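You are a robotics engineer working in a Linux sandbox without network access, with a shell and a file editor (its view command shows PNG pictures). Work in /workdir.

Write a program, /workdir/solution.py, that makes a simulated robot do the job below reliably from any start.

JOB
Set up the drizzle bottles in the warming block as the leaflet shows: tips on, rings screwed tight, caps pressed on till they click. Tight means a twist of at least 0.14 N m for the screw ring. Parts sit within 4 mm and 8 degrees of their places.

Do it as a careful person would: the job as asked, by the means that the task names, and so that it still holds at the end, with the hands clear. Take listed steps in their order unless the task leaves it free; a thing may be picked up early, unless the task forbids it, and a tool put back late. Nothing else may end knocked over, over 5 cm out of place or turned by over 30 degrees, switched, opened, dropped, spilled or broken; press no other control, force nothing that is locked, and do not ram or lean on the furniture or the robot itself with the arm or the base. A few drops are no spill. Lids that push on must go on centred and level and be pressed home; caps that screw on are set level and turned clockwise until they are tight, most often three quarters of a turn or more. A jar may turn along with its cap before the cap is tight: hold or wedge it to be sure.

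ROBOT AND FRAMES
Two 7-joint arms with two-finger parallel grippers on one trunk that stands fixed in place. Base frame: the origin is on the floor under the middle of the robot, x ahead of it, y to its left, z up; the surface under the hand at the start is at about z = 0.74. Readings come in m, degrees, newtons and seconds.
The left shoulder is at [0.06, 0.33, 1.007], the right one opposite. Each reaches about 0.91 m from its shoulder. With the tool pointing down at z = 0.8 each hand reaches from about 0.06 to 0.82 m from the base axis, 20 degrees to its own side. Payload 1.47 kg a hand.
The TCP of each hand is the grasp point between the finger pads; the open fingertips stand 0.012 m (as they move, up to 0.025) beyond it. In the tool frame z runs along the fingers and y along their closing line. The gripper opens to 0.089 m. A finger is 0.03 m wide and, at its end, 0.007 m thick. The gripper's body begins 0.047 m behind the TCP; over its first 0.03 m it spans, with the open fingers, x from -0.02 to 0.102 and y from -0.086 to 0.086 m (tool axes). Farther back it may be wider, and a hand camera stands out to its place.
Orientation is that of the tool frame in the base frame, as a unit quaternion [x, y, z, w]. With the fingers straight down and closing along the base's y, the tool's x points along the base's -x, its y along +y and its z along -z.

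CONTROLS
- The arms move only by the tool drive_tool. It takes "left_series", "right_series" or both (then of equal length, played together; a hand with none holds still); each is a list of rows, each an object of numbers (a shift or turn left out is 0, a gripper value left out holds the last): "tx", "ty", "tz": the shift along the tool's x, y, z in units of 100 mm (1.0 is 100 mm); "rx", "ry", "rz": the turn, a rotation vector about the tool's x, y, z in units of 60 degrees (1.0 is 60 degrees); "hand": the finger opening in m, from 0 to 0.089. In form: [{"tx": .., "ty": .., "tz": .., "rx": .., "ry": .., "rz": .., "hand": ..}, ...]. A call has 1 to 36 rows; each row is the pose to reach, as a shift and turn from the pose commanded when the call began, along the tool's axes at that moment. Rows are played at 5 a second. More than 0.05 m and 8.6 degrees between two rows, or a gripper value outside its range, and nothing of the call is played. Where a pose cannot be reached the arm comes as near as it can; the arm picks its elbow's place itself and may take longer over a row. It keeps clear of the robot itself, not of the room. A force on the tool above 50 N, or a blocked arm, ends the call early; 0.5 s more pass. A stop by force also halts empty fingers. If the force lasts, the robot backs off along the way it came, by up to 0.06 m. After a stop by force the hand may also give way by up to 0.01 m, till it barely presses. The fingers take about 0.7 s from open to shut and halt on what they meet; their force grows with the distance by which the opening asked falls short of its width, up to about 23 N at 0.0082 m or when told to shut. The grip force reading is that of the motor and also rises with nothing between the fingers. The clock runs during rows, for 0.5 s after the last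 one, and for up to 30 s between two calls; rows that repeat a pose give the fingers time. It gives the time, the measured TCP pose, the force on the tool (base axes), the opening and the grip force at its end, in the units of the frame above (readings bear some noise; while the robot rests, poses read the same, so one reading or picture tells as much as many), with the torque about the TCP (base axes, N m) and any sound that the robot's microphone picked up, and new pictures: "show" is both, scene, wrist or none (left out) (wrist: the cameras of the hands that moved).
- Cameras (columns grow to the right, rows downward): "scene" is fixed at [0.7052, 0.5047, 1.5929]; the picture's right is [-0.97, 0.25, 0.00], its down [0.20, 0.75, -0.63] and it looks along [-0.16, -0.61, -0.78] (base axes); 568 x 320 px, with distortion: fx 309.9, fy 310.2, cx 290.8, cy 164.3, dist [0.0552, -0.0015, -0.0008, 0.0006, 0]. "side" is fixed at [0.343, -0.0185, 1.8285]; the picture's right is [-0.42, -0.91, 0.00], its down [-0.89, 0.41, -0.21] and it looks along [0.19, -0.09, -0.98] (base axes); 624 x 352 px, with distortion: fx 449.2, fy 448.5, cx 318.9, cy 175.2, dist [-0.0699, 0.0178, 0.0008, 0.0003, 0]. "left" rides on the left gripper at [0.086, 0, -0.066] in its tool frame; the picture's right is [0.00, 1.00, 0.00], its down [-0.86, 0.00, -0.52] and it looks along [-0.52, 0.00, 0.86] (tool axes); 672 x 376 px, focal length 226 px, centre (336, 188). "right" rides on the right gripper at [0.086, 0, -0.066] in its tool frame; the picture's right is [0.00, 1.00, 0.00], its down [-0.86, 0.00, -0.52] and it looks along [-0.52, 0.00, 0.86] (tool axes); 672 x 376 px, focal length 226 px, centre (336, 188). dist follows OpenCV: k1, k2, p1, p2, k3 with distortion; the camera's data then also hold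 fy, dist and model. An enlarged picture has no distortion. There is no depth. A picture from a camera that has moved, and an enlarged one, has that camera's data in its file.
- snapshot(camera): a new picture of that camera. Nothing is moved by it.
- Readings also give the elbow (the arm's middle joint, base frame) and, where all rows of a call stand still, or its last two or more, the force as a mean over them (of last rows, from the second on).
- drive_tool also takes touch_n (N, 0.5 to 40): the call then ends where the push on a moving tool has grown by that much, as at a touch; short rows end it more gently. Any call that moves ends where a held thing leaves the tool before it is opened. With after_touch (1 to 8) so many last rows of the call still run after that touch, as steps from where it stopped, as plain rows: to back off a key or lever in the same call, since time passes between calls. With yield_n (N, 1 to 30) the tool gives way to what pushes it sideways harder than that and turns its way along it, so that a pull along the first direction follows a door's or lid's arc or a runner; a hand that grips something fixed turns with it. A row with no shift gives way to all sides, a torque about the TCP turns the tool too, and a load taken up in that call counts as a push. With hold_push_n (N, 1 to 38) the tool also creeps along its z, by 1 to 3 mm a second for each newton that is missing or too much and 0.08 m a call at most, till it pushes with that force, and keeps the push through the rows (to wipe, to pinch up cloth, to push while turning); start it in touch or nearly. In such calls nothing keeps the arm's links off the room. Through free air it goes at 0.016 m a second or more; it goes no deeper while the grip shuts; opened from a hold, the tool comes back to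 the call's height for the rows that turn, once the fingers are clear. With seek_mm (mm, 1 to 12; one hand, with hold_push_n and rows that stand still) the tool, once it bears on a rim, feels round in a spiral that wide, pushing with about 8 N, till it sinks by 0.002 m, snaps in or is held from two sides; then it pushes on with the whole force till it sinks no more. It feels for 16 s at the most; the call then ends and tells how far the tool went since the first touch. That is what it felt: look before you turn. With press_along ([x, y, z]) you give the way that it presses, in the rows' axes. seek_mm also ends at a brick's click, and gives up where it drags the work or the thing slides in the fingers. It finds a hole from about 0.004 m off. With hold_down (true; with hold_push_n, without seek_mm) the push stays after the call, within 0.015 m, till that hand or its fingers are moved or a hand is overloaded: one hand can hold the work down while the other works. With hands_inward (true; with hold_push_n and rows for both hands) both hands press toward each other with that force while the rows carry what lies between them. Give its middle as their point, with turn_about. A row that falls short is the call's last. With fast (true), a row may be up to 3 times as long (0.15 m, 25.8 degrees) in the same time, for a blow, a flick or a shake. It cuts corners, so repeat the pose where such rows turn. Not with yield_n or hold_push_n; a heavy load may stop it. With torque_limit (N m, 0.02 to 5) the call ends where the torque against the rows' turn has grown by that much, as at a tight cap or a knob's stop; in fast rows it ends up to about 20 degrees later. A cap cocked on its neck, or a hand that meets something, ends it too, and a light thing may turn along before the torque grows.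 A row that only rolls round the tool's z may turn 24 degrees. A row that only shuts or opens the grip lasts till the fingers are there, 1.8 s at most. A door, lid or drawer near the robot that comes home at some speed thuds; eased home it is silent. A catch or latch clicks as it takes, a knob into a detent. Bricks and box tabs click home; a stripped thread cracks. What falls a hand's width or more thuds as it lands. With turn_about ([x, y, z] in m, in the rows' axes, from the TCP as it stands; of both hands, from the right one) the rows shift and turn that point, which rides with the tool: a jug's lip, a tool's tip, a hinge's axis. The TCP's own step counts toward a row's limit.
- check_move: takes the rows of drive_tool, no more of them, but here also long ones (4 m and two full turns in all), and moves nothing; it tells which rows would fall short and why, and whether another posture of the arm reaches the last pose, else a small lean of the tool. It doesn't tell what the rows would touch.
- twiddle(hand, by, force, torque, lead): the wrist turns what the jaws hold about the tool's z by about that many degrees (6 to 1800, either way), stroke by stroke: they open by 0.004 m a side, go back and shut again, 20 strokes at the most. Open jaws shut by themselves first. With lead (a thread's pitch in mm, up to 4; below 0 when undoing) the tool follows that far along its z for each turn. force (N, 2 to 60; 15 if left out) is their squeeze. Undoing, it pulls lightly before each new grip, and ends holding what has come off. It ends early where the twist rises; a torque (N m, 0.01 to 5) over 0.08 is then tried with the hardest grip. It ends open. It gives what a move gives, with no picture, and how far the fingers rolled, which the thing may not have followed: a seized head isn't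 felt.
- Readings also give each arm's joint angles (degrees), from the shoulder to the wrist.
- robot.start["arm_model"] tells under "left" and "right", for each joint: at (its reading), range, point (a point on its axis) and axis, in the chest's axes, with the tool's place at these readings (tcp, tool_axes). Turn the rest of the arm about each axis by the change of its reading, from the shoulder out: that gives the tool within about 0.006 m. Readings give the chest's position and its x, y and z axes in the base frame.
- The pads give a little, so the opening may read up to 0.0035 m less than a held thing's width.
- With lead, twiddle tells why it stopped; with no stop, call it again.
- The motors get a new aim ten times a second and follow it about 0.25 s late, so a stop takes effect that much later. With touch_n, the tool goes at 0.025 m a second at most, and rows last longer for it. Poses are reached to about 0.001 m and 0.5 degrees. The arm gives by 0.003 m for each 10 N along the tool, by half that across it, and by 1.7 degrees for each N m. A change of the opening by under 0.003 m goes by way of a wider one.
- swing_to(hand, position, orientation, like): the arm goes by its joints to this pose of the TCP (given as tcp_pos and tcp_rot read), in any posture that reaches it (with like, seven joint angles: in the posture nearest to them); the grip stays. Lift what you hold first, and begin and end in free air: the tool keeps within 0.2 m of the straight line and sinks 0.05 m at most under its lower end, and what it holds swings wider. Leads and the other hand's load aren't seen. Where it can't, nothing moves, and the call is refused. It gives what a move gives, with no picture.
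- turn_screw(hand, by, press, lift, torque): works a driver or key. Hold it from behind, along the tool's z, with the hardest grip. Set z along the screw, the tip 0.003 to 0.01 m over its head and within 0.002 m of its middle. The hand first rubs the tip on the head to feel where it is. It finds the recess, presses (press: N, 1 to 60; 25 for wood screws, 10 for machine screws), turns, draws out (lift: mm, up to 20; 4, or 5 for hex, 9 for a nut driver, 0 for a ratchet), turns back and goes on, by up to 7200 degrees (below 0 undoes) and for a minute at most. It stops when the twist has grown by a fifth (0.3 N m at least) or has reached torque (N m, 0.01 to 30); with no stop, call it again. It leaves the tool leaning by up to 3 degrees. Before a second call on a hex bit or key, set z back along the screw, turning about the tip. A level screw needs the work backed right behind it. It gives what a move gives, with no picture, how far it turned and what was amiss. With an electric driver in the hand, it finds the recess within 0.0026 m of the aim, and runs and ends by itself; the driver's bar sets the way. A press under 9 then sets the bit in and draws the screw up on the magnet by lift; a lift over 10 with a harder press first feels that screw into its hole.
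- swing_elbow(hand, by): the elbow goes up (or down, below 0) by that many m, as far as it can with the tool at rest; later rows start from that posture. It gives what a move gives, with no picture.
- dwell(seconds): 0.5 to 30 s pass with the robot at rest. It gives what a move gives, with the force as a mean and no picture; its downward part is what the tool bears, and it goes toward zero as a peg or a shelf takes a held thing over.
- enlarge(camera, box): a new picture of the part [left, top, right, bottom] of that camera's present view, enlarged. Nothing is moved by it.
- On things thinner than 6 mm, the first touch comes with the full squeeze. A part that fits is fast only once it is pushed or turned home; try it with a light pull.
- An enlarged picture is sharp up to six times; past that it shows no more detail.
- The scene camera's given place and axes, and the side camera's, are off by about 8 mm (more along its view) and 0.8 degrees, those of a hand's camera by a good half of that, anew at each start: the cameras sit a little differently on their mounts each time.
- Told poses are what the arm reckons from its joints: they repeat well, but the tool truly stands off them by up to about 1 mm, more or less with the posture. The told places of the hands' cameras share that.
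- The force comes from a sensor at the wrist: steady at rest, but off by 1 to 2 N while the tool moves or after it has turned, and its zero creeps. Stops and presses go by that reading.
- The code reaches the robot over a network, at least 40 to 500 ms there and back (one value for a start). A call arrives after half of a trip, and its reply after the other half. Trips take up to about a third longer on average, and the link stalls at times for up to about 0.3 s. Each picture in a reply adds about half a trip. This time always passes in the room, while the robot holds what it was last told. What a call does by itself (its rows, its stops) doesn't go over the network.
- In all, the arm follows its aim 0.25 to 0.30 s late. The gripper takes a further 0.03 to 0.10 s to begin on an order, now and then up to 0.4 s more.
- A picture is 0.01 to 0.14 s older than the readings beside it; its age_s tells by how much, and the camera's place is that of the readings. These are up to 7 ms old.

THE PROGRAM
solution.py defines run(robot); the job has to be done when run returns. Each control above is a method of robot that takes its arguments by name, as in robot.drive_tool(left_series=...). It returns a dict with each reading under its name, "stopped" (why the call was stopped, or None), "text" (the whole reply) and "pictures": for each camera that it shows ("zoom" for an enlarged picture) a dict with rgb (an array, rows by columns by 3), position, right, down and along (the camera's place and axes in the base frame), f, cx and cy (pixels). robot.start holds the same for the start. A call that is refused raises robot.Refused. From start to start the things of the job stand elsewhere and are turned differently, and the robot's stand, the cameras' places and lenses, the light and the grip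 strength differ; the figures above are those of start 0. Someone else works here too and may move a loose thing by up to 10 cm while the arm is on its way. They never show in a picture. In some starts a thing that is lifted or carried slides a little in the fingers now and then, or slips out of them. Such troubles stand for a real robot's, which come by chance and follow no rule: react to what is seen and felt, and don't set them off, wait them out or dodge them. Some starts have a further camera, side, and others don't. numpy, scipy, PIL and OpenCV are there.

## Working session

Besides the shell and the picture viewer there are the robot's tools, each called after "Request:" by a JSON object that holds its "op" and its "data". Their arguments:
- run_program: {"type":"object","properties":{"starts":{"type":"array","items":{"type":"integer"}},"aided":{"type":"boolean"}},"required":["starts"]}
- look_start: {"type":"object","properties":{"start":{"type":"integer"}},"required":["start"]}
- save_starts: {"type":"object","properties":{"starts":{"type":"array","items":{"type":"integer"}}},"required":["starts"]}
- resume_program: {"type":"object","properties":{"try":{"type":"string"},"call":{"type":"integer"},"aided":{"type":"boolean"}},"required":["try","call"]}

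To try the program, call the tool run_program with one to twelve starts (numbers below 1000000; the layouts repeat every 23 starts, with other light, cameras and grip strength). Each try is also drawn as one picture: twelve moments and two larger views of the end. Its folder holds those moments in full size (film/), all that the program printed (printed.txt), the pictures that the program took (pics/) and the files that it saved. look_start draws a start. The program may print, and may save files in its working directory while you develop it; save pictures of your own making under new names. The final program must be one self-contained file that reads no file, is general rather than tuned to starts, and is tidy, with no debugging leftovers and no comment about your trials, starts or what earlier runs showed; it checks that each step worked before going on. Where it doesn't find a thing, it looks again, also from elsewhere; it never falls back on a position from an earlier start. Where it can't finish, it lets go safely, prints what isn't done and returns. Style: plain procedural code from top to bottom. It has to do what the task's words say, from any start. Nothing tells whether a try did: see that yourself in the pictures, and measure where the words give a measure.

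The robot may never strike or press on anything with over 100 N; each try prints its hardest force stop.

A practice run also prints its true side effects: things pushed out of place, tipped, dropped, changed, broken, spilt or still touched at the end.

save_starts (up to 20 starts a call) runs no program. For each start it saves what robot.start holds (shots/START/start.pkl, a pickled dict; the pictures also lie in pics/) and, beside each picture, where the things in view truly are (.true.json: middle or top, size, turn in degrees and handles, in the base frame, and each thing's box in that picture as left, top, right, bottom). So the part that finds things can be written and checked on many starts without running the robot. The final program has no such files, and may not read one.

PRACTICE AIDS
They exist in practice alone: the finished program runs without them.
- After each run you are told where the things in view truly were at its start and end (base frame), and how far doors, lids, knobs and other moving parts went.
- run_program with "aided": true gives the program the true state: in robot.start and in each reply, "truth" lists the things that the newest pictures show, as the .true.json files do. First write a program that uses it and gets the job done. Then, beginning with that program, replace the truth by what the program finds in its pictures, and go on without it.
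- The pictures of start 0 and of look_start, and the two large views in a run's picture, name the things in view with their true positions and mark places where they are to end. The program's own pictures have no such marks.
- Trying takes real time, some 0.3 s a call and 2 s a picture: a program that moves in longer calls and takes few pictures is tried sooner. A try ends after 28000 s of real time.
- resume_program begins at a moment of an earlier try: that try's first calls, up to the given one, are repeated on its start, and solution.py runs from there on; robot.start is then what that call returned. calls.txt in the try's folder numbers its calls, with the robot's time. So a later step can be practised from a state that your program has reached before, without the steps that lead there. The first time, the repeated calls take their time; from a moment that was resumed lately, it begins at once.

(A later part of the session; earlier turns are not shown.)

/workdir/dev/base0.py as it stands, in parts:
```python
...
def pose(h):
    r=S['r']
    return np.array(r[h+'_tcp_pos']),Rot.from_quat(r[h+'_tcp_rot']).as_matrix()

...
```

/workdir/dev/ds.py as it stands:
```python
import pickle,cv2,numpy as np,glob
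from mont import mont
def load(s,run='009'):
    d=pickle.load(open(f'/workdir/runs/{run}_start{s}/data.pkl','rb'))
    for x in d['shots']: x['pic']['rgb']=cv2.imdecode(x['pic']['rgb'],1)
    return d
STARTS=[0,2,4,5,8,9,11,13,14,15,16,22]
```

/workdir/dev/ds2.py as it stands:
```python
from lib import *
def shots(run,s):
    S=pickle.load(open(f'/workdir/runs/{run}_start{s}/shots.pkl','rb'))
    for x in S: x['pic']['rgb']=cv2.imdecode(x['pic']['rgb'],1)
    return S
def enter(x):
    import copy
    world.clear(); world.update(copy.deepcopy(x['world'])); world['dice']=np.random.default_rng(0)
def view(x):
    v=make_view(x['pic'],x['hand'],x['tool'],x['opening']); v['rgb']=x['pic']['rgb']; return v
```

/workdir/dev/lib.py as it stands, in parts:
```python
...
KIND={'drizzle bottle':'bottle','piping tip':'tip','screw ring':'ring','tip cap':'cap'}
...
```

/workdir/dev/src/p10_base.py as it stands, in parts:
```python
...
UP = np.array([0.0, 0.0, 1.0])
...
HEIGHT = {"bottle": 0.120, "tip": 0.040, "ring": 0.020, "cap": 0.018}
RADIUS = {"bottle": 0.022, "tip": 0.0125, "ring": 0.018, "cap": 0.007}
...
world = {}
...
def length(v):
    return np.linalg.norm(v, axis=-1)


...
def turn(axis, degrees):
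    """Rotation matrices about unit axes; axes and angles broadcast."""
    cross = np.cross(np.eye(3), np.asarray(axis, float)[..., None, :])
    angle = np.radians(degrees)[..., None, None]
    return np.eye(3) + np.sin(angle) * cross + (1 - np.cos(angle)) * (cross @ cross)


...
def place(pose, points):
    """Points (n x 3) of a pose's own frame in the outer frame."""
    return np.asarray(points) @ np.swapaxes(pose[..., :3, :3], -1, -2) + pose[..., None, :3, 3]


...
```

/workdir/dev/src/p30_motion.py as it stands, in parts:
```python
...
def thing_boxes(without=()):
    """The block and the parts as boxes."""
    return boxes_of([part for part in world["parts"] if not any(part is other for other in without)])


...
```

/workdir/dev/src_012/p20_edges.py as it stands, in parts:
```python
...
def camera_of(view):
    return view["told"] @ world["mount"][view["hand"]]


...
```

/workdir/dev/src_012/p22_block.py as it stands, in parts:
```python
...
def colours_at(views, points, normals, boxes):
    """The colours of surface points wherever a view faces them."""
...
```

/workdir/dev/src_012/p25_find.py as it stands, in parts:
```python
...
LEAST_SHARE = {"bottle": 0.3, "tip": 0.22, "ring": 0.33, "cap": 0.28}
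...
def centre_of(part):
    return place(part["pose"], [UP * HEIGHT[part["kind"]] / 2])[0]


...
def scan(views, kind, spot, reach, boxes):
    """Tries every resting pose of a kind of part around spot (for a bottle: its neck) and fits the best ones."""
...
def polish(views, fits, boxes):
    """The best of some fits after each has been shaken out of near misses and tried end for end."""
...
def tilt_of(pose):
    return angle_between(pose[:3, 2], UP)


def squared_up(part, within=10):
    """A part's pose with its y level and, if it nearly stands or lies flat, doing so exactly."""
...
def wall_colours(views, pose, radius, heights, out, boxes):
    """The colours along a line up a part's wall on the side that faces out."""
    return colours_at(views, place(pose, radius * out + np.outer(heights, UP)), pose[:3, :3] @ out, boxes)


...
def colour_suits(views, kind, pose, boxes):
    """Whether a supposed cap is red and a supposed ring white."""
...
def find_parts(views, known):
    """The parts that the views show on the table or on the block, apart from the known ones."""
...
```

```bash
cd /workdir/dev; cat src/p50_job.py; cat dbg.py
```

```text
# ---------------------------------------------------------------------------------------------
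# Handling one part
# ---------------------------------------------------------------------------------------------
def holds(hand, kind):
    return -0.0035 < opening_of(hand) - WIDTH[kind] < 0.002


def is_empty(hand):
    """Whether the shut fingers have nothing between them."""
    return opening_of(hand) < 0.003


def has_tip(ring):
    return any(part["kind"] == "tip" for part in stack_in(ring["well"]))


def open_wells(part):
    """The wells that a part may go to, if it's the turn of its kind."""
    level = list(SEAT).index(part["kind"])
    if level != min(len(stack_in(well)) for well in WELLS):
        return []
    wells = [well for well in WELLS if len(stack_in(well)) == level]
    if level > 0 or (filling_of(part) is None and len(wells) == 1):
        return wells
    return [well for well in wells if world["labels"][well] == filling_of(part)]


def plan_for(part):
    """A plan to seat a part or, failing that, to lay it where it can be taken better."""
    seating = plan_seating(part, open_wells(part)) if open_wells(part) else None
    if seating is not None and part.get("laid"):
        return seating
    return first_fair(itertools.chain([seating], relay_plans(part)))


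def feel_toward(robot, hand, target, step, force=4.0):
    """Moves toward target till the tool touches something. Returns the reply and how far it stayed short."""
    way = unit(target[:3, 3] - tool_pose(hand)[:3, 3])
    reply = glide(robot, hand, target, step, touch_n=force)
    return reply, (target[:3, 3] - tool_pose(hand)[:3, 3]) @ way


def let_go(robot, hand, opening, back):
    set_opening(robot, hand, opening)
    world["held"].pop(hand, None)
    glide(robot, hand, backed_off(tool_pose(hand), back))


def poise(robot, part, plan):
    """Takes a hand to a part and plans anew from a close look, till the plan stands. Returns that plan."""
    for looks in range(4):
        hand, ready = plan["hand"], backed_off(plan["pick"], APPROACH)
        if abs(opening_of(hand) - plan["opening"]) > 0.002:
            set_opening(robot, hand, plan["opening"])
        if looks and alike(ready, tool_pose(hand), 0.08):
            move(robot, hand, ready)
            return plan
        make_room(robot, hand)
        travel(robot, hand, ready, plan["pick_joints"])
        look_closely(robot, hand, part)
        plan = plan_for(part)
        if plan is None:
            break
    raise RuntimeError(f"no grasp suits a {part['kind']}")


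def hold(hand, part, grip, lay_at=None):
    """Notes that a part is in the hand."""
    forget(part)
    part.update(grip=grip, lay_at=lay_at, well=None, tries=0)
    world["held"][hand] = part


def roll_over(robot, hand, bottle):
    """Turns a bottle that lies on a long edge, and is held by two others, till it will settle on a face."""
    middle = centre_of(bottle)
    turned = frame(turn(bottle["pose"][:3, 2], 30.0), middle + 0.012 * UP) @ shifted(tool_pose(hand), -middle)
    glide(robot, hand, shifted(tool_pose(hand), 0.012 * UP))
    glide(robot, hand, turned, touch_n=5.0)
    feel_toward(robot, hand, shifted(tool_pose(hand), -0.018 * UP), 0.002)


def take_up(robot, part, plan):
    """Grasps a loose part and lifts it."""
    part["tries"] += 1
    plan = poise(robot, part, plan)
    kind, hand, pick = part["kind"], plan["hand"], plan["pick"]
    _, short = feel_toward(robot, hand, backed_off(pick, 0.012), 0.015)
    if short < 0.003:
        reply, short = feel_toward(robot, hand, pick, 0.002)
        if short < 0.004:
            if reply["stopped"]:
                glide(robot, hand, backed_off(tool_pose(hand), 0.0015))
            set_opening(robot, hand, 0.0)
            if holds(hand, kind) or (plan["opening"] == PINCH_OPEN[kind] and not is_empty(hand)):
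                hold(hand, part, inverse(tool_pose(hand)) @ pick @ inverse(plan["tool"]),
                     None if plan["well"] is not None else round(tilt_of(plan["target"])))
                move(robot, hand, shifted(tool_pose(hand), 0.05 * UP))
                return
            if kind == "bottle" and tilt_of(part["pose"]) > 45 and opening_of(hand) > WIDTH[kind]:
                roll_over(robot, hand, part)
            world["surveyed"] = not is_empty(hand)
    world["failed"].append((hand, pick))
    let_go(robot, hand, plan["opening"], APPROACH - 0.01)
    raise RuntimeError(f"a {kind} wasn't grasped")


def release(robot, hand, depth):
    """Lowers the held part by up to depth till it bears on something, and lets go."""
    part = world["held"][hand]
    feel_toward(robot, hand, shifted(tool_pose(hand), -depth * UP), 0.002 + depth / 50, 3.0)
    part["pose"] = tool_pose(hand) @ part["grip"]
    pose = squared_up(part, 45)
    drop = lowest(part["kind"], pose) - floors_near(centre_of(part), 0.0)[-1]
    part.update(pose=shifted(pose, -drop * UP), tries=0, laid=True)
    world["parts"].append(part)
    let_go(robot, hand, max(OPEN_FOR[part["kind"]], opening_of(hand) + 0.01), 0.05)


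def lay_down(robot, hand):
    """Puts the held part down on a free spot."""
    part = world["held"][hand]
    tilts = ([] if part["lay_at"] is None else [part["lay_at"]]) + list(REST_TILTS[part["kind"]]) + [125]
    options = (lay_option(hand, part, inverse(part["grip"]), tilt) for tilt in tilts)
    option = next((option for option in options if np.isfinite(option["cost"])), None)
    if option is None:
        travel(robot, hand, frame(tool_axes(0.0, 0.0), free_spots(part)[0] + 0.15 * UP))
        release(robot, hand, 0.15)
    else:
        travel(robot, hand, shifted(option["put"], 0.04 * UP), option["put_joints"])
        _, short = feel_toward(robot, hand, shifted(option["put"], 0.008 * UP), 0.015)
        release(robot, hand, 0.014 if short < 0.002 else 0.001)


def press_cap(robot, hand, put, heard):
    """Presses a cap that has found the nozzle till it clicks. Returns whether it did."""
    for force in (8.0, 16.0, 25.0):
        if "snap" not in heard:
            heard = feel_toward(robot, hand, shifted(put, -0.012 * UP), 0.0015, force)[0].get("heard") or ""
    return "snap" in heard


def seat(robot, hand, option):
    """Lowers the held part into a well or onto the bottle there and lets go once it's home."""
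    part, well = world["held"][hand], option["well"]
    kind = part["kind"]
    part["tries"] += 1
    travel(robot, hand, shifted(option["put"], HOVER[kind] * UP), option["put_joints"])
    if not (find_well if kind == "bottle" else find_stack)(robot, hand, well):
        world["doubtful"].add(well)
        raise RuntimeError(f"the seat for a {kind} doesn't look as it should")
    find_grip(robot, hand)
    target = frame(option["target"][:3, :3], seat_pose(kind, well)[:3, 3])
    put = target @ inverse(part["grip"])
    if not np.isfinite(place_option(hand, kind, inverse(part["grip"]), target[None], 0.02, stack_in(well))["cost"]):
        raise RuntimeError(f"a {kind} has shifted in the fingers")
    move(robot, hand, shifted(put, HOVER[kind] * UP))
    reply, short = feel_toward(robot, hand, shifted(put, (ENTRY[kind] + 0.005) * UP), 0.015)
    if short < 0.002:
        move(robot, hand, shifted(put, (ENTRY[kind] + 0.003) * UP))
        reply, _ = feel_toward(robot, hand, shifted(put, -0.006 * UP), 0.002)
    for force in (8.0, 12.0, 15.0) * (kind == "bottle"):
        if 0.002 < tool_pose(hand)[2, 3] - put[2, 3] < WELL_DEPTH - 0.004:
            feel_toward(robot, hand, shifted(put, -0.006 * UP), 0.002, force)
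    home = holds(hand, kind) and tool_pose(hand)[2, 3] - put[2, 3] < 0.0035
    if home and kind == "cap":
        home = press_cap(robot, hand, put, reply.get("heard") or "")
    if not home:
        glide(robot, hand, shifted(put, HOVER[kind] * UP))
        raise RuntimeError(f"a {kind} didn't go home")
    part.update(pose=target, well=well, fast=kind != "ring", tries=0)
    world["parts"].append(part)
    let_go(robot, hand, OPEN_FOR[kind], 0.07)
    over = inspect(robot, hand, part)
    if over is None:
        world["doubtful"].add(well)
    elif kind == "tip" and over > 0.004:
        part["fast"] = False


def deliver(robot, hand):
    """Seats the held part if that can be done, else puts it down."""
    part = world["held"][hand]
    wells = open_wells(part) if part["lay_at"] is None and part["tries"] < MOST_TRIES and not world["doubtful"] else []
    option = min((seat_option(hand, part, inverse(part["grip"]), well) for well in wells),
                 key=lambda option: option["cost"], default=None)
    if option is not None and np.isfinite(option["cost"]):
        seat(robot, hand, option)
    else:
        lay_down(robot, hand)


def poise_over(robot, part):
    """Takes the handier hand over a seated part. Returns the hand and the tool's axes for gripping it from above."""
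    upright = frame(tool_axes(0.0, 0.0), TOP_GRIP * UP)
    options = {hand: seat_option(hand, dict(kind="ring"), upright, part["well"], 0.015) for hand in HANDS}
    hand = min(HANDS, key=lambda hand: options[hand]["cost"])
    make_room(robot, hand)
    set_opening(robot, hand, OPEN_FOR["ring"])
    ready = within_reach(hand, backed_off(options[hand]["put"], 0.075), centre_of(part))
    if ready is None:
        raise RuntimeError("a well is out of reach")
    travel(robot, hand, ready, options[hand]["put_joints"])
    return hand, options[hand]["put"][:3, :3]


def grip_seated(robot, part):
    """Grips a part on a bottle from above. Returns the hand and the pose that it came down from."""
    kind, (hand, axes) = part["kind"], poise_over(robot, part)
    ready = tool_pose(hand)
    if inspect(robot, hand, part) is not None:
        grasp = frame(axes, part["pose"][:3, 3] + TOP_GRIP * UP)
        move(robot, hand, ready)
        if (feel_toward(robot, hand, backed_off(grasp, 0.025), 0.015)[1] < 0.003
                and feel_toward(robot, hand, grasp, 0.003)[1] < 0.003):
            set_opening(robot, hand, 0.0)
            if holds(hand, kind):
                return hand, ready
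        let_go(robot, hand, OPEN_FOR[kind], 0.03)
        glide(robot, hand, ready)
    world["doubtful"].add(part["well"])
    raise RuntimeError(f"a {kind} on its bottle wasn't gripped")


def twist(robot, hand, by, **options):
    return note(robot.twiddle(hand=hand, by=by, force=20, lead=np.sign(by) * 1000 * THREAD_PITCH, **options))


def tighten(robot, ring):
    """Screws a ring that sits on its thread down till it's tight."""
    ring["tries"] += 1
    (hand, ready), stopped = grip_seated(robot, ring), None
    for _ in range(4):
        stopped = stopped or twist(robot, hand, 800, torque=TIGHT)["stopped"]
    glide(robot, hand, backed_off(tool_pose(hand), 0.03))
    travel(robot, hand, ready)
    ring["pose"][2, 3] = stack_in(ring["well"])[0]["pose"][2, 3] + SEAT["ring"]
    over = inspect(robot, hand, ring)
    ring["fast"] = "torque asked for" in (stopped or "") and over is not None and abs(over) < 0.003 and has_tip(ring)
    if not ring["fast"]:
        ring["pose"][2, 3] += np.clip(over or 0.0, 0.0, THREAD_START - SEAT["ring"])
        raise RuntimeError("a ring isn't tight yet")


def take_off(robot, part):
    """Takes a part that doesn't sit right off its bottle again."""
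    hand, _ = grip_seated(robot, part)
    if part["kind"] == "ring":
        for _ in range(3):
            twist(robot, hand, -900)
            if holds(hand, "ring"):
                break
        else:
            glide(robot, hand, backed_off(tool_pose(hand), 0.07))
            raise RuntimeError("a ring didn't come off")
    hold(hand, part, inverse(frame(tool_axes(0.0, 0.0), TOP_GRIP * UP)))
    move(robot, hand, shifted(tool_pose(hand), 0.06 * UP))


def review(robot, well):
    """Looks at what stands in a well and strikes the topmost part off if it isn't there."""
    stack = stack_in(well)
    if stack:
        hand, _ = poise_over(robot, stack[-1])
        if inspect(robot, hand, stack[-1]) is None:
            forget(stack[-1])
            world["surveyed"] = False
            return
    world["doubtful"].discard(well)


# ---------------------------------------------------------------------------------------------
# The job
# ---------------------------------------------------------------------------------------------
def steps_left():
    done = {(part["kind"], part["well"]) for part in world["parts"] if part["well"] is not None and part["fast"]}
    return [(kind, well) for kind in SEAT for well in WELLS if (kind, well) not in done]


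def fetch_next(robot):
    """Takes up the part whose turn it is, but first any that the set-up bottles would box in."""
    loose = sorted((part for part in world["parts"] if part["well"] is None), key=lambda part: (part["tries"], -tilt_of(part["pose"])))
    due = [part for part in loose if open_wells(part)]
    boxed_in = (part for part in loose
                if part["kind"] != "bottle" and part["tries"] < 2 and not open_wells(part) and gets_boxed_in(part))
    in_the_way = (part for part in loose for other in due if 0 < length(centre_of(part) - centre_of(other)) < 0.09)
    plan = first_fair(plan_for(part) for part in itertools.chain(boxed_in, due, in_the_way))
    if plan is None:
        world["surveyed"] = False
        raise RuntimeError(f"no {steps_left()[0][0]} is at hand")
    take_up(robot, plan["part"], plan)


def next_step(robot):
    slack = [part for part in world["parts"] if part["well"] is not None and not part["fast"]]
    if world["held"]:
        deliver(robot, next(iter(world["held"])))
    elif not world["surveyed"]:
        survey(robot)
    elif world["doubtful"]:
        review(robot, min(world["doubtful"]))
    elif slack and slack[0]["kind"] == "ring" and slack[0]["tries"] < 3 and has_tip(slack[0]):
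        tighten(robot, slack[0])
    elif slack:
        take_off(robot, slack[0])
    else:
        fetch_next(robot)


def take_stock(robot):
    """After a setback: notes whether a held part has been lost. One lost over its seat may have fallen into place."""
    note(robot.dwell(seconds=1.0))
    for hand, part in list(world["held"].items()):
        if not holds(hand, part["kind"]):
            part["tries"] = MOST_TRIES
        if is_empty(hand):
            del world["held"][hand]
            world["surveyed"] = False
            for well in open_wells(part):
                pose = seat_pose(part["kind"], well)
                if length(((tool_pose(hand) @ part["grip"]) - pose)[:2, 3]) < 0.01:
                    world["parts"].append(dict(part, pose=pose, well=well, fast=part["kind"] in ("bottle", "tip"), tries=0))
                    world["doubtful"].add(well)


def attempt(robot, step, *arguments):
    """Carries a step out. Returns whether it went through."""
    try:
        step(robot, *arguments)
        return True
    except (RuntimeError, ValueError, robot.Refused) as trouble:
        print("Setback:", trouble)
        take_stock(robot)
        return False


def begin(robot):
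    world.clear()
    world.update(parts=[], held={}, failed=[], mirages=[], doubtful=set(), calibrated=set(), surveyed=False, block=None,
                 labels=None, mount={hand: frame() for hand in HANDS}, dice=np.random.default_rng(0))
    pictures = note(robot.start)["pictures"]
    world["lens"] = {hand: (pictures[hand]["f"], np.array(pictures[hand]["rgb"].shape[1::-1], float)) for hand in HANDS}
    load_arms(robot.start)


def finish(robot):
    """Puts down what is held, takes the hands clear and tells what isn't done."""
    for way in ((lay_down,), (lay_down,), (release, 0.35)):
        for hand in list(world["held"]):
            attempt(robot, way[0], hand, *way[1:])
    for hand in HANDS:
        if not attempt(robot, rest, [hand]):
            attempt(robot, glide, hand, shifted(tool_pose(hand), 0.1 * UP))
    left = [f"{kind} at well {well + 1}" for kind, well in steps_left()]
    print("Not done (wells count from the right): " + ", ".join(left) if left else "All three bottles are set up.")


def run(robot):
    begin(robot)
    setbacks = 0
    for _ in range(MOST_STEPS):
        if setbacks > MOST_SETBACKS or not (steps_left() or world["doubtful"]):
            break
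        setbacks += not attempt(robot, next_step)
    finish(robot)


# ======== development hooks
import resource, pickle, time, sys, traceback
np.set_printoptions(precision=1,suppress=True,linewidth=170)
_LOG=open('log.txt','w'); SHOTS=[]; LAST={'truth':[],'fit':None}
KINDS={'drizzle bottle':'bottle','piping tip':'tip','screw ring':'ring','tip cap':'cap'}
def log(*a):
    print(f"{world.get('reading',{}).get('clock',0):6.1f}",*a,file=_LOG,flush=True)
def pack(p):
    q=dict(p); q['rgb']=cv2.imencode('.png',p['rgb'])[1]; return q
def col(p): return filling_of(p) if p['kind']=='bottle' else ''
def mm(v): return np.round(np.asarray(v)*1e3,1)
def err(part):
    T=[t for t in LAST['truth'] if KINDS.get(t['name'])==part['kind']]
    if not T: return ''
    c=centre_of(part); t=min(T,key=lambda t:length(np.array(t['centre'])-c))
    return f"err{mm(c-np.array(t['centre']))} tilt {tilt_of(part['pose']):.0f}/{t['tilt']}"
def snap_world():
    import copy
    return copy.deepcopy({k:v for k,v in world.items() if k not in('reading','dice')}|{'reading':{k:v for k,v in world['reading'].items() if k!='pictures'}})
def hook(name,before=None,after=None):
    f=globals()[name]
    def g(*a,**k):
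        s=before(*a,**k) if before else None
        r=f(*a,**k)
        if after: after(r,s,*a,**k)
        return r
    globals()[name]=g
class Spy:
    def __init__(s,r): s.r=r; s.Refused=r.Refused; s.start=r.start
    def __getattr__(s,n):
        f=getattr(s.r,n)
        def g(**k):
            try: r=f(**k)
            except s.Refused as e: log('   REFUSED',n,str(e)[:300]); raise
            if r.get('truth'): LAST['truth']=r['truth']
            if 'leant' in r['text']: log('   LEANT',n,[l for l in r['text'].splitlines() if 'leant' in l])
            if n=='enlarge':
                h=k['camera']; st=[x.name for x in traceback.extract_stack()]
                tag=[x for x in st if x in('survey','look_closely','find_well','find_stack','find_grip','inspect')][-1]
                SHOTS.append(dict(tag=tag,hand=h,pic=pack(r['pictures']['zoom']),tool=tool_pose(h),opening=opening_of(h),truth=r.get('truth'),world=snap_world(),clock=world['reading']['clock']))
            elif n=='twiddle': log('   twiddle',r.get('fingers rolled'),r.get('strokes'),r['stopped'],r.get('heard'),r[k['hand']+'_tcp_pos'],r[k['hand']+'_ft_force'],r[k['hand']+'_joint angles'][6])
            else:
                if r['stopped'] and 'as much as was asked' not in r['stopped']: log('   STOPPED',n,r['stopped'][:250])
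                if r.get('heard'): log('   heard',r['heard'])
                odd=[l for l in r['text'].splitlines() if not l.startswith(('clock','left_','right_','chest','stop','heard','truth','fingers rolled','strokes','left joints allow','right joints allow'))]
                if odd: log('   ODD',n,[l[:200] for l in odd])
                if 0 and 'short' in r['text'] or 'near as' in r['text']: log('   TEXT',[l for l in r['text'].splitlines() if 'short' in l or 'near as' in l])
            return r
        return g
def plan_txt(p):
    t=p['tool']; return f"{p['hand']} w{p['well']} c{p['cost']:.1f} pick{angle_between(p['pick'][:3,2],-UP):.0f} b{np.degrees(np.arctan2(t[0,2],-t[2,2])):.0f}"+(' PINCH' if p['opening']!=OPEN_FOR[p['part']['kind']] else '')
def after_survey(r,s,robot):
    log('survey',world['labels'],'block',mm(world['block'][:3,3]),f"cpu{time.process_time()-s:.0f}")
    LAST['truth']=[t for x in SHOTS if x['tag']=='survey' and x['truth'] for t in x['truth']][-200:]
    for p in world['parts']:
        if p['well'] is None: log('   ',p['kind'],col(p),f"{p['share']:.2f}",mm(centre_of(p)).round(),f"t{tilt_of(p['pose']):.0f}",err(p))
hook('survey',lambda robot:time.process_time(),after_survey)
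hook('take_up',lambda robot,part,plan:log('TAKE',part['kind'],col(part),mm(centre_of(part)).round(),f"t{tilt_of(part['pose']):.0f}",plan_txt(plan)),
     lambda r,s,robot,part,plan:log('   held',[(h,opening_of(h)) for h in world['held']]))
hook('poise',None,lambda r,s,*a:log('   plan',plan_txt(r)))
hook('polish',None,lambda r,s,*a:LAST.update(fit=r))
hook('fit_near',None,lambda r,s,*a:LAST.update(fit=r))
hook('look_closely',lambda robot,hand,part:centre_of(part),lambda r,s,robot,hand,part:log(f"   close #{len(SHOTS)-2} {LAST['fit']['share']:.2f} moved{mm(centre_of(part)-s)}",col(part),err(part)))
hook('seat',lambda robot,hand,o:log('SEAT',world['held'][hand]['kind'],hand,o['well'],f"c{o['cost']:.1f}"))
hook('lay_down',lambda robot,hand:log('LAY',world['held'][hand]['kind'],world['held'][hand]['lay_at']))
hook('tighten',lambda robot,ring:log('TIGHTEN',ring['well']))
hook('take_off',lambda robot,p:log('TAKE OFF',p['kind'],p['well']))
hook('roll_over',lambda *a:log('ROLL OVER'))
hook('tip_shows',None,lambda r,s,*a:LAST['share']<0.4 and log('   tip_shows',round(LAST['share'],2)))
hook('fit_edges',None,lambda r,s,*a,**k:LAST.update(share=r[1]))
hook('clear_way',None,lambda r,s,hand,t,n:r is None and log('   NO WAY',hand,mm(t[:3,3]),joints_of(hand)))
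hook('review',lambda robot,w:log('REVIEW',w))
def seat_at(well): return (stack_in(well)[-1]['pose'] if stack_in(well) else world['block'])[:3,3].copy()
for _n in('find_well','find_stack'): hook(_n,lambda robot,hand,well:seat_at(well),lambda r,s,robot,hand,well:log(f"   seat #{len(SHOTS)-2}",r,f"moved{mm(seat_at(well)-s)}",*([f"{LAST['fit']['share']:.2f}",err(stack_in(well)[-1])] if stack_in(well) else [round(LAST['share'],2),mm(world['block'][:3,3])])))
def held_now(hand): p=world['held'][hand]; return dict(p,pose=tool_pose(hand)@p['grip'])
hook('find_grip',lambda robot,hand:held_now(hand),lambda r,s,robot,hand:log(f"   grip #{len(SHOTS)-1} {LAST['fit']['share']:.2f} moved{mm(centre_of(held_now(hand))-centre_of(s))} turned{angle_between(s['pose'][:3,2],held_now(hand)['pose'][:3,2]):.1f}",'prior',err(s),'fit',err(held_now(hand))))
hook('inspect',lambda robot,hand,part:centre_of(part),lambda r,s,robot,hand,part:log(f"   inspect #{len(SHOTS)-2} {LAST['fit']['share']:.2f}",None if r is None else mm(r),f"moved{mm(centre_of(part)-s)[:2]}",err(LAST['fit'])))
hook('feel_toward',None,lambda r,s,robot,hand,*a:(r[0]['stopped'] or r[1]>0.002) and log(f"   feel short {mm(r[1])} F{r[0][hand+'_ft_force']} open {opening_of(hand)}",'touch' if r[0]['stopped'] else ''))
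hook('take_stock',lambda robot:log('SETBACK',sys.exc_info()[1]))
_run=run
def run(robot):
    try: _run(Spy(robot))
    except Exception: log(traceback.format_exc()); print('CRASH',traceback.format_exc()[-200:])
    log('END',steps_left(),f"cpu{time.process_time():.0f}",'MB',resource.getrusage(0).ru_maxrss//1024)
    pickle.dump(SHOTS,open('shots.pkl','wb'))
```

```bash
cd /workdir/dev; cat t28.py; echo ------; cat t39.py; echo -----; cat t31.py; echo ----; cat t29.py; ls ../runs | tail -20; nproc
```

```text
from ds2 import *
def tints(views, part, boxes):
    pose, found = part["pose"], []
    for view, angle in itertools.product(views, range(0, 360, 45)):
        out = turn(UP, angle)[:, 0]
        normal=pose[:3,:3]@out
        if dot(unit(camera_of(view)[:3,3]-centre_of(part)),normal)<0.45: continue
        body, neck = (colours_at([view], place(pose, radius * out + np.outer(heights, UP)), normal, boxes)
                      for radius, heights in ((0.0285 if angle % 90 else 0.022, (0.015, 0.03, 0.045, 0.06, 0.072)), (0.0128, (0.098, 0.103, 0.108))))
        if len(body)>1 and len(neck)>1: found.append(np.median(body, 0) / np.median(neck, 0))
    return np.reshape(found,(-1,3))
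def feat(t): return f"n{len(t):2d} "+(f"shade {np.percentile(np.log(t.mean(1)),[25,50])} pink {np.percentile(pinkness(t),[50,75])}" if len(t) else '')
for run,s in [('010',0),('010',5)]+[('011',s) for s in (4,8,9,11,12,15,16,17,19,22)]:
    S=shots(run,s); n=next(i for i,x in enumerate(S) if x['tag']!='survey'); enter(S[n])
    V=[view(x) for x in S[:n]]
    for p in world['parts']:
        if p['kind']=='bottle': print(p['colour'],s,'survey',feat(tints(V,p,thing_boxes([p]))))
    for i,x in enumerate(S[:-3]):
        if x['tag']=='look_closely' and S[i+1]['tag']=='look_closely' and S[i+2]['tag']=='find_seat':
            enter(S[i+2]); h=list(world['held'].values())[0]
            if h['kind']!='bottle': continue
            enter(x); p=min(world['parts'],key=lambda p:length(centre_of(p)-centre_of(h)))
            print(p['colour'],s,'close',feat(tints([view(x),view(S[i+1])],h,thing_boxes([p]))))
------
from ds2 import *
run_,s=sys.argv[1].split(':'); S=shots(run_,int(s)); ims=[]
for t in map(float,sys.argv[2:]):
    idx=[i for i,x in enumerate(S) if x['tag']=='look_closely' and t-5<x['clock']<=t+0.1][-2:]
    enter(S[idx[-1]]); V=[view(S[i]) for i in idx]
    c=np.mean([place(camera_of(v),[[*((np.array(v['colour'].shape[1::-1])/2-v['middle'])/v['f']*0.2),0.2]])[0] for v in V],0)
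    part=max((p for p in world['parts'] if p['well'] is None),key=lambda p:p['tries']-length(centre_of(p)-c)); kind=part['kind']; boxes=thing_boxes([part])
    fits=sorted(scan(V,kind,place(part["pose"],[anchor_of(kind)])[0],0.02,boxes),key=lambda f:-f['share'])
    print(idx,kind,centre_of(part)*1e3,[(round(f['share'],2),round(tilt_of(f['pose']))) for f in fits])
    f=polish(V,fits[:2],boxes) if fits else part
    print(f['share'],centre_of(f)*1e3,tilt_of(f['pose']),collides(f,[block_box()]),colour_suits(V,kind,squared_up(f),boxes))
    for v in V: v['rgb']=v['colour']
    ims.append(np.hstack([draw(v,kind,f['pose']) for v in V]))
cv2.imwrite('m1.png',np.vstack(ims))
-----
from ds2 import *
import resource
for a in sys.argv[1:]:
    run,s=a.split(':'); S=shots(run,s); n=next(i for i,x in enumerate(S) if x['tag']!='survey'); enter(S[n]); world['parts']=[]
    T={(t['name'],tuple(t['centre'])) for x in S[:n] for t in (x['truth'] or []) if t['name'] in KIND}
    V=[view(x) for x in S[:n]]; t0=time.process_time(); F=find_parts(V,[]); out=[]
    for p in F:
        d=min(length(centre_of(p)-c) for k,c in T if KIND[k]==p['kind'])
        out.append(f"{p['kind'][0]}{(filling_of(p) or '?')[0] if p['kind']=='bottle' else ''}{p['share']:.2f}"+(f"!{d*1000:.0f}" if d>0.006 else ''))
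    print(a,len(F),' '.join(out),f"{time.process_time()-t0:.0f}s",resource.getrusage(0).ru_maxrss//1024,flush=True)
----
import lib
from lib import *
G=lib.__dict__
class Fake:
    class Refused(Exception): pass
    def put(s,hand,pose,joints=None):
        if joints is None:
            j,c=postures(hand,pose[None],joints_of(hand)); joints=j[0] if np.isfinite(c[0]) else joints_of(hand)
            if not np.isfinite(c[0]): print('   glide out of reach',sys._getframe(4).f_code.co_name,sys._getframe(5).f_code.co_name)
        path=joints_of(hand)+np.linspace(0.1,1,10)[:,None]*(np.array(joints)-joints_of(hand)); T,M=forward(hand,path); wb=[(frame(at=[0.5, board[1,3]-0.87, 1.0]), [1.0, 0.2, 1.0])]
        g=arm_clearance(hand,path,wb).min(),clearance(T,carried_balls(hand),wb).min()
        if min(g)<0.03: print('   near wall',np.round(g,3).tolist(),[sys._getframe(k).f_code.co_name for k in (3,4,5)],np.round(joints_of(hand)),np.round(joints),pose[:3,3])
        s.wall=min(getattr(s,'wall',9),arm_clearance(hand,path,wb).min(),clearance(T,carried_balls(hand),wb).min())
        r=dict(world['reading']); r[hand+'_tcp_pos']=pose[:3,3]; r[hand+'_tcp_rot']=Rotation.from_matrix(pose[:3,:3]).as_quat(); r[hand+'_joint angles']=joints; r['stopped']=None; r['heard']='snap'
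        return r
    def swing_to(s,hand,position,like,orientation): return s.put(hand,frame(Rotation.from_quat(orientation).as_matrix(),position),like)
    def dwell(s,seconds): return world['reading']
    def twiddle(s,hand,**k): return dict(world['reading'],stopped='torque asked for')
    def drive_tool(s,**k):
        hand='left' if 'left_series' in k else 'right'; row=k[hand+'_series'][-1]
        if 'hand' in row:
            o=row['hand']
            if o==0: o=WIDTH[min(world['parts'],key=lambda p:length(centre_of(p)-tool_pose(hand)[:3,3]-0.018*tool_pose(hand)[:3,2])+0.02*(p['well'] is not None and p['kind']!='ring'))['kind']]
            return dict(world['reading'],**{hand+'_opening':o},stopped=None)
        return s.put(hand,tool_pose(hand)@frame(Rotation.from_rotvec(np.array([row[a] for a in('rx','ry','rz')])*60,degrees=True).as_matrix(),np.array([row[a] for a in('tx','ty','tz')])/10))
G['look']=lambda *a:{}
G['look_closely']=lambda robot,hand,part:look_twice(robot,hand,centre_of(part),0.04,thing_boxes([part]))
G['fit_block']=lambda *a:world['block']
G['find_stack']=lambda robot,hand,well:bool(look_twice(robot,hand,well_floor(well)[:3,3]+0.13*UP,0.04,[]))
G['find_grip']=lambda *a:None
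G['inspect']=lambda robot,hand,part:0.0*len(look_twice(robot,hand,centre_of(part),0.04,[]))
G['spot_block']=lambda *a:world['block']; G['calibrate']=lambda h,v,b:b; G['find_parts']=lambda v,k:P if not k else []; G['read_labels']=lambda *a:['pink','white','dark']
cw=clear_way; stat=[]
def clear_way2(hand,t,n):
    r=cw(hand,t,n); who=sys._getframe(2).f_code.co_name
    if r is None: print('   NO WAY',who,hand,t[:3,3],tool_pose(hand)[:3,3])
    else:
        f=way_faults(hand,r)[1]; stat.append(len(r))
        if f>0.012: print('   lack',who,hand,round(f,3),len(r))
    return r
G['clear_way']=clear_way2
tu=take_up; seq=[]
def take_up2(robot,part,plan):
    seq.append(part['kind'][0]+('' if plan['well'] is not None else '~' if plan['opening']==OPEN_FOR[part['kind']] else '^')+(f"({plan['cost']:.0f})" if plan['cost']>5 else '')); tu(robot,part,plan)
G['take_up']=take_up2
for s in map(int,sys.argv[2:]):
    rng=np.random.default_rng(int(sys.argv[1])+s); t0=time.time()
    truth_world(s,rng); P=world['parts']; blk,board=world['block'],world['board']; R=Fake(); R.start=world['reading']
    tints=list(rng.permutation(np.array([[.3,.3,.3],[1,1,1],[1,.6,.8]])))
    for p in P: p.update(tries=0,tints=[tints.pop()] if p['kind']=='bottle' else [])
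    G['begin'](R); world['block']=blk; G['begin_']=G['begin']; G['begin']=lambda r:None; stat.clear()
    seq.clear(); print('==',s); run(R); print('   ',*seq); G['begin']=G['begin_']; print('   wall',round(R.wall,3),np.bincount(stat),round(time.time()-t0),'s',flush=True)
012_start16
012_start17
012_start18
012_start2
012_start22
012_start3
012_start9
013_start1
014_start1
014_start17
015_start26
015_start29
015_start30
015_start32
015_start33
015_start35
015_start36
015_start41
015_start43
015_start44
2
```

```bash
cd /workdir/dev; cat ds2.py; grep -n "SETBACK\|close #" ../runs/015_start29/log.txt | head -60; ls ../runs
```

```text
from lib import *
def shots(run,s):
    S=pickle.load(open(f'/workdir/runs/{run}_start{s}/shots.pkl','rb'))
    for x in S: x['pic']['rgb']=cv2.imdecode(x['pic']['rgb'],1)
    return S
def enter(x):
    import copy
    world.clear(); world.update(copy.deepcopy(x['world'])); world['dice']=np.random.default_rng(0)
def view(x):
    v=make_view(x['pic'],x['hand'],x['tool'],x['opening']); v['rgb']=x['pic']['rgb']; return v
15: 120.6    close #18 0.58 moved[-0.  -0.4  0. ] dark err[-0.3 -0.4 -0.7] tilt 0/0
26: 172.2    close #25 0.65 moved[-0.9 -0.3  1.4] pink err[-0.4  0.4 -0.5] tilt 0/0
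36: 229.6    close #32 0.55 moved[ 0.5 -1.1 -1.7] white err[ 0.9 -0.9 -1.5] tilt 0/0
45: 284.4    close #39 0.58 moved[-1.4 -0.7 -2.2]  err[ 1.   0.2 -1.8] tilt 0/0
55: 339.4    close #46 0.71 moved[ 0.4  0.6 -0.5]  err[ 0.4  0.3 -1.2] tilt 0/0
64: 385.6    close #53 0.54 moved[-1.8 -0.2  0.2]  err[ 0.6 -0.6 -1.9] tilt 0/0
73: 440.9    close #60 0.74 moved[-0.7  1.9 -2.1]  err[ 0.3  0.1 -0.9] tilt 0/0
74: 459.6    close #62 0.77 moved[ 0.5 -0.6 -0.2]  err[ 0.8 -0.6 -1. ] tilt 0/0
83: 487.2 SETBACK a ring didn't go home
102: 648.3    close #91 0.79 moved[-1.4 -0.1 -0. ]  err[ 0.6 -0.4 -1.4] tilt 0/0
108: 665.8 SETBACK the right arm stopped on its way: stopped (right hand): the held thing left the tool; the commanded pose is now the measured one
127: 829.4 SETBACK a ring isn't where it was seen
136: 911.9 SETBACK a ring isn't where it was seen
145:1000.4    close #141 0.59 moved[-0.7  0.3 -0.4]  err[ 1.5 -0.6 -1.3] tilt 90/90
161:1204.0    close #152 0.71 moved[-1.5  2.  -0.8]  err[ 0.2 -0.2 -1. ] tilt 0/0
162:1221.6    close #154 0.63 moved[ 0.9 -0.5  0.2]  err[ 1.1 -0.7 -0.8] tilt 0/0
177:1422.1    close #165 0.81 moved[-0.5  0.6 -2. ]  err[-0.1 -0.2  0.2] tilt 0/0
192:1626.9    close #176 0.76 moved[-1.7  1.1 -1.1]  err[ 0.   0.4 -0.9] tilt 0/0
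202:1679.1    close #183 0.81 moved[-1.2 -1.6 -2.6]  err[ 0.8 -0.9 -1.5] tilt 0/0
212:1717.9    close #190 0.76 moved[-1.5 -1.6 -2.2]  err[ 1.  -1.  -1.8] tilt 0/0
003_start0
004_start0
005_start0
006_start0
007_start0
008_start0
008_start11
008_start8
008_start9
009_start0
009_start11
009_start13
009_start14
009_start15
009_start16
009_start2
009_start22
009_start4
009_start5
009_start8
009_start9
010_start0
010_start5
011_start11
011_start12
011_start13
011_start15
011_start16
011_start17
011_start18
011_start19
011_start22
011_start4
011_start8
011_start9
012_start1
012_start12
012_start13
012_start16
012_start17
012_start18
012_start2
012_start22
012_start3
012_start9
013_start1
014_start1
014_start17
015_start26
015_start29
015_start30
015_start32
015_start33
015_start35
015_start36
015_start41
015_start43
015_start44
```

```bash
cd /workdir/dev; export OMP_NUM_THREADS=1 OPENBLAS_NUM_THREADS=1; cat > t40.py <<'E'
from ds2 import *
import lib
def cols(views,kind,pose,boxes):
    sides, radius = turn(UP, np.arange(0, 360, 45))[..., 0], RADIUS[kind]
    rim = sides * radius * (0.87 if kind == "ring" else 0.7)
    return np.vstack([wall_colours(views, pose, radius, [HEIGHT[kind] / 2], out, boxes) for out in sides]
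                        + [colours_at(views, place(pose, rim + UP * z), way * pose[:3, 2], boxes)
                           for z, way in ((0.0, -1), (HEIGHT[kind], 1))])
m0=measured
def m1(views,fit,boxes):
    if fit['kind']=='ring' and fit['share']>=LEAST_SHARE['ring']:
        c=cols(views,'ring',squared_up(fit),boxes); d=min([length(centre_of(fit)-c_) for k,c_ in T if KIND[k]=='ring']+[1])
        if len(c): print(a,'TRUE' if d<0.006 else 'false',f"{fit['share']:.2f} t{tilt_of(fit['pose']):.0f} n{len(c)}",np.percentile(c,75,axis=0).round(),np.percentile(c,90,axis=0).round(),colour_suits(views,'ring',squared_up(fit),boxes),flush=True)
    return m0(views,fit,boxes)
lib.__dict__['measured']=m1
for a in sys.argv[1:]:
    run,s=a.split(':'); S=shots(run,s); i=0
    while i<len(S):
        tag=S[i]['tag']; n=i
        while n<len(S) and S[n]['tag']==tag and (tag=='survey' or n<i+2): n+=1
        T={(t['name'],tuple(t['centre'])) for x in S[i:n] for t in (x['truth'] or []) if t['name'] in KIND}
        if tag=='survey' and n<len(S):
            enter(S[n]); known=[p for p in world['parts'] if p['well'] is not None]; world['parts']=known
            find_parts([view(x) for x in S[i:n]],known)
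        if tag=='look_closely' and n==i+2:
            enter(S[i+1]); V=[view(x) for x in S[i:n]]
            c=np.mean([place(camera_of(v),[[*((np.array(v['colour'].shape[1::-1])/2-v['middle'])/v['f']*0.2),0.2]])[0] for v in V],0)
            part=max((p for p in world['parts'] if p['well'] is None),key=lambda p:0.02*p['tries']-length(centre_of(p)-c))
            if part['kind']=='ring':
                boxes=thing_boxes([part]); fits=sorted(scan(V,'ring',centre_of(part),0.02,boxes),key=lambda f:-f['share'])
                if fits: print('close',end=' '); m1(V,polish(V,fits[:2],boxes),boxes)
        i=n
E
(python t40.py 015:29 015:41 015:26 > o1.txt 2>&1 &  python t40.py 015:30 014:17 012:22 012:9 012:12 012:13 > o2.txt 2>&1; wait); cat o1.txt o2.txt
```

```text
015:29 TRUE 0.57 t12 n101 [212. 212. 203.] [221. 221. 213.] True
015:29 TRUE 0.56 t4 n50 [201. 200. 190.] [204. 204. 193.] True
015:29 TRUE 0.53 t7 n153 [181. 181. 175.] [199. 200. 192.] True
close 015:29 TRUE 0.74 t0 n19 [161. 158. 147.] [165. 163. 151.] True
close 015:29 TRUE 0.77 t0 n20 [152. 149. 140.] [161. 160. 150.] True
015:29 TRUE 0.50 t4 n46 [213. 212. 204.] [230. 232. 224.] True
015:29 TRUE 0.49 t3 n92 [185. 185. 176.] [198. 198. 189.] True
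015:29 TRUE 0.57 t2 n41 [201. 200. 190.] [207. 207. 198.] True
015:29 TRUE 0.56 t6 n68 [193. 193. 183.] [200. 200. 192.] True
015:29 TRUE 0.56 t3 n60 [206. 207. 199.] [221. 220. 211.] True
close 015:29 TRUE 0.79 t0 n20 [187. 186. 176.] [203. 202. 194.] True
015:29 TRUE 0.60 t6 n47 [204. 204. 195.] [218. 220. 214.] True
015:29 TRUE 0.52 t6 n75 [190. 189. 180.] [207. 207. 197.] True
015:29 TRUE 0.59 t86 n42 [177. 177. 165.] [200. 198. 187.] True
015:29 TRUE 0.57 t6 n46 [211. 210. 200.] [218. 220. 212.] True
015:29 TRUE 0.52 t13 n76 [182. 183. 174.] [198. 198. 192.] True
close 015:29 TRUE 0.70 t90 n22 [138. 138. 131.] [182. 181. 172.] False
015:29 TRUE 0.52 t3 n56 [193. 194. 186.] [220. 221. 214.] True
015:29 TRUE 0.50 t7 n88 [186. 184. 174.] [203. 203. 193.] True
015:29 TRUE 0.47 t90 n76 [160. 159. 151.] [189. 188. 178.] True
close 015:29 TRUE 0.63 t90 n22 [79. 84. 76.] [177. 178. 167.] False
015:29 TRUE 0.57 t6 n86 [180. 179. 169.] [202. 202. 192.] True
015:29 TRUE 0.50 t11 n54 [200. 200. 194.] [214. 214. 204.] True
015:29 TRUE 0.44 t90 n77 [159. 159. 151.] [196. 195. 186.] True
close 015:29 TRUE 0.59 t90 n22 [148. 148. 141.] [197. 196. 186.] True
close 015:29 TRUE 0.71 t0 n20 [149. 147. 135.] [156. 154. 142.] True
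close 015:29 TRUE 0.63 t0 n20 [136. 132. 121.] [164. 162. 153.] True
close 015:29 TRUE 0.81 t0 n22 [196. 195. 184.] [202. 202. 191.] True
015:41 TRUE 0.64 t5 n163 [220. 206. 196.] [231. 219. 210.] True
015:41 TRUE 0.64 t2 n33 [205. 194. 181.] [209. 199. 187.] True
015:41 TRUE 0.63 t6 n129 [209. 197. 186.] [218. 205. 195.] True
015:41 false 0.75 t14 n35 [197. 186. 173.] [206. 195. 183.] True
015:41 TRUE 0.68 t4 n104 [217. 205. 195.] [228. 217. 207.] True
015:41 TRUE 0.63 t4 n85 [204. 192. 181.] [210. 198. 188.] True
015:41 TRUE 0.65 t1 n31 [214. 204. 194.] [219. 208. 197.] True
015:41 TRUE 0.64 t7 n48 [221. 208. 199.] [231. 218. 206.] True
015:41 TRUE 0.62 t4 n63 [233. 221. 212.] [238. 225. 214.] True
close 015:41 TRUE 0.76 t0 n20 [199. 188. 175.] [203. 192. 178.] True
close 015:41 TRUE 0.70 t0 n21 [210. 198. 190.] [215. 204. 196.] True
close 015:41 TRUE 0.76 t0 n21 [203. 192. 185.] [226. 215. 207.] True
015:26 TRUE 0.71 t3 n46 [209. 200. 188.] [214. 206. 194.] True
015:26 TRUE 0.63 t2 n89 [212. 209. 198.] [218. 215. 205.] True
015:26 TRUE 0.57 t3 n161 [211. 208. 199.] [228. 229. 223.] True
015:26 TRUE 0.64 t5 n33 [209. 203. 192.] [215. 209. 199.] True
015:26 TRUE 0.62 t3 n52 [224. 223. 216.] [232. 234. 227.] True
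015:26 TRUE 0.59 t18 n94 [222. 217. 209.] [239. 240. 235.] True
close 015:26 TRUE 0.76 t0 n20 [181. 176. 167.] [216. 212. 202.] True
close 015:26 TRUE 0.84 t0 n19 [199. 194. 182.] [204. 199. 187.] True
close 015:26 TRUE 0.76 t0 n16 [222. 217. 206.] [226. 221. 210.] True
015:30 TRUE 0.62 t2 n149 [215. 208. 195.] [221. 218. 214.] True
015:30 TRUE 0.58 t1 n115 [214. 210. 200.] [224. 223. 219.] True
015:30 TRUE 0.58 t16 n105 [227. 224. 219.] [236. 234. 230.] True
close 015:30 TRUE 0.80 t0 n17 [219. 219. 216.] [230. 234. 239.] True
close 015:30 TRUE 0.64 t0 n20 [203. 195. 183.] [218. 213. 202.] True
close 015:30 TRUE 0.54 t3 n20 [202. 202. 198.] [217. 217. 216.] True
014:17 TRUE 0.62 t1 n63 [220. 213. 192.] [225. 216. 199.] True
014:17 TRUE 0.59 t2 n151 [219. 205. 182.] [230. 220. 194.] True
014:17 TRUE 0.59 t9 n117 [248. 242. 223.] [255. 250. 228.] True
close 014:17 TRUE 0.75 t0 n20 [190. 180. 160.] [200. 192. 172.] True
close 014:17 TRUE 0.75 t1 n20 [234. 218. 190.] [250. 236. 210.] True
close 014:17 TRUE 0.68 t0 n22 [190. 176. 152.] [205. 188. 163.] True
012:22 TRUE 0.71 t25 n171 [223. 226. 224.] [240. 242. 241.] True
012:22 TRUE 0.66 t6 n24 [239. 244. 243.] [246. 249. 249.] True
012:22 TRUE 0.51 t3 n92 [244. 248. 248.] [251. 254. 254.] True
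012:9 TRUE 0.63 t10 n152 [186. 183. 175.] [212. 209. 198.] True
012:9 TRUE 0.42 t1 n41 [210. 200. 186.] [216. 205. 192.] True
012:12 TRUE 0.78 t28 n133 [216. 203. 186.] [242. 228. 215.] True
012:12 TRUE 0.66 t2 n158 [209. 195. 182.] [250. 245. 235.] True
012:12 TRUE 0.64 t0 n65 [251. 243. 231.] [253. 248. 242.] True
012:13 TRUE 0.56 t1 n68 [190. 186. 178.] [194. 190. 183.] True
012:13 TRUE 0.44 t179 n93 [214. 214. 209.] [220. 221. 219.] True
012:13 TRUE 0.49 t15 n98 [215. 218. 215.] [224. 227. 226.] True
```

```bash
cd /workdir/runs; grep -h -B2 -A4 "left the tool" 01[1-5]*/log.txt | cut -c1-220 | head -120; grep -h SETBACK 01[2-5]*/log.txt | cut -c8-90 | sort | uniq -c | sort -rn
```

```text
 354.6    TEXT ['right hand out of reach, approached as far as the arm can: row 5 (row 5: the arm would meet the other arm; short by 0.004 m and 1.0 degrees)']
 356.5    REFUSED swing_to it found no way there; nothing moved
 356.5    STOPPED drive_tool stopped in row 2 (right hand): the held thing left the tool; the commanded pose is now the measured one
 356.5    TEXT ['right hand out of reach, approached as far as the arm can: row 1 (row 1: the arm would meet the other arm; short by 0.015 m and 3.0 degrees)']
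 357.6 SETBACK the right arm stopped on its way: stopped in row 2 (right hand): the held thing left the tool; the commanded pose is now the measured one
 409.2 survey ['pink', 'white', 'dark'] block [615.5 -68.8 807. ] cpu42
 409.2     bottle white 0.40 [483. 113. 779.] t90 err[ 3.4  0.9 10.8] tilt 90/90
 409.2     ring white 0.76 [ 514. -113.  756.] t25 err[ 1.4  1.2 -1.5] tilt 25/28
 409.2     ring white 0.60 [ 762. -407.  761.] t0 err[ 1.7  2.  -0.8] tilt 0/0
--
 459.6    close #62 0.77 moved[ 0.5 -0.6 -0.2]  err[ 0.8 -0.6 -1. ] tilt 0/0
 463.2    plan right w0 c-0.6 pick0 b0
 470.7    STOPPED drive_tool stopped in row 4 (right hand): the held thing left the tool; the commanded pose is now the measured one
 473.1    held [('right', 0.0)]
 473.1 SEAT ring right 0 c0.1
 480.7    tip_shows 0.39
 480.7    seat #64 True moved[-0.8  0.3  0.3] 0.34 err[ 1.  -0.4 -0.7] tilt 0/0
--
 660.3    held [('right', 0.0352)]
 660.3 SEAT ring right 0 c0.1
 662.5    STOPPED swing_to stopped (right hand): the held thing left the tool; the commanded pose is now the measured one
 662.5    heard thud
 665.8 SETBACK the right arm stopped on its way: stopped (right hand): the held thing left the tool; the commanded pose is now the measured one
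 711.9 survey ['pink', 'white', 'dark'] block [566.6  79.5 806.6] cpu19
 711.9     ring  0.60 [637. -38. 762.] t0 err[ 1.4 -1.5 -0.1] tilt 0/0
 711.9     ring  0.52 [491.  24. 762.] t0 err[ 1.8 -0.  -0.2] tilt 0/0
 711.9     cap  0.78 [ 759. -138.  760.] t0 err[ 1.7 -0.2 -0.6] tilt 0/0
--
 552.8 SEAT tip right 1 c0.1
 554.3    heard thud
 555.7    STOPPED swing_to stopped (right hand): the held thing left the tool; the commanded pose is now the measured one
 556.6 SETBACK the right arm stopped on its way: stopped (right hand): the held thing left the tool; the commanded pose is now the measured one
 601.7 survey ['pink', 'white', 'dark'] block [665.2  80.2 808.4] cpu29
 601.7     ring  0.65 [ 775. -284.  761.] t0 err[ 1.   0.5 -0.7] tilt 0/0
 601.7     ring  0.64 [527. -68. 749.] t0 err[ 0.1 -0.4 -0.7] tilt 0/0
 601.7     ring  0.62 [541.  93. 749.] t0 err[ 0.3  0.2 -0.6] tilt 0/0
      2 SETBACK the seat for a bottle doesn't look as it should
      2 SETBACK the right arm stopped on its way: stopped (right hand): the held thing left
      2 SETBACK the right arm stopped on its way: stopped (right hand): the arm was blocked
      2 SETBACK a ring isn't where it was seen
      1 SETBACK the right arm didn't get to a pose
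      1 SETBACK a tip wasn't grasped
      1 SETBACK a tip isn't where it was seen
      1 SETBACK a tip didn't go home
      1 SETBACK a ring didn't go home
      1 SETBACK a cap wasn't grasped
      1 SETBACK a bottle wasn't grasped
```

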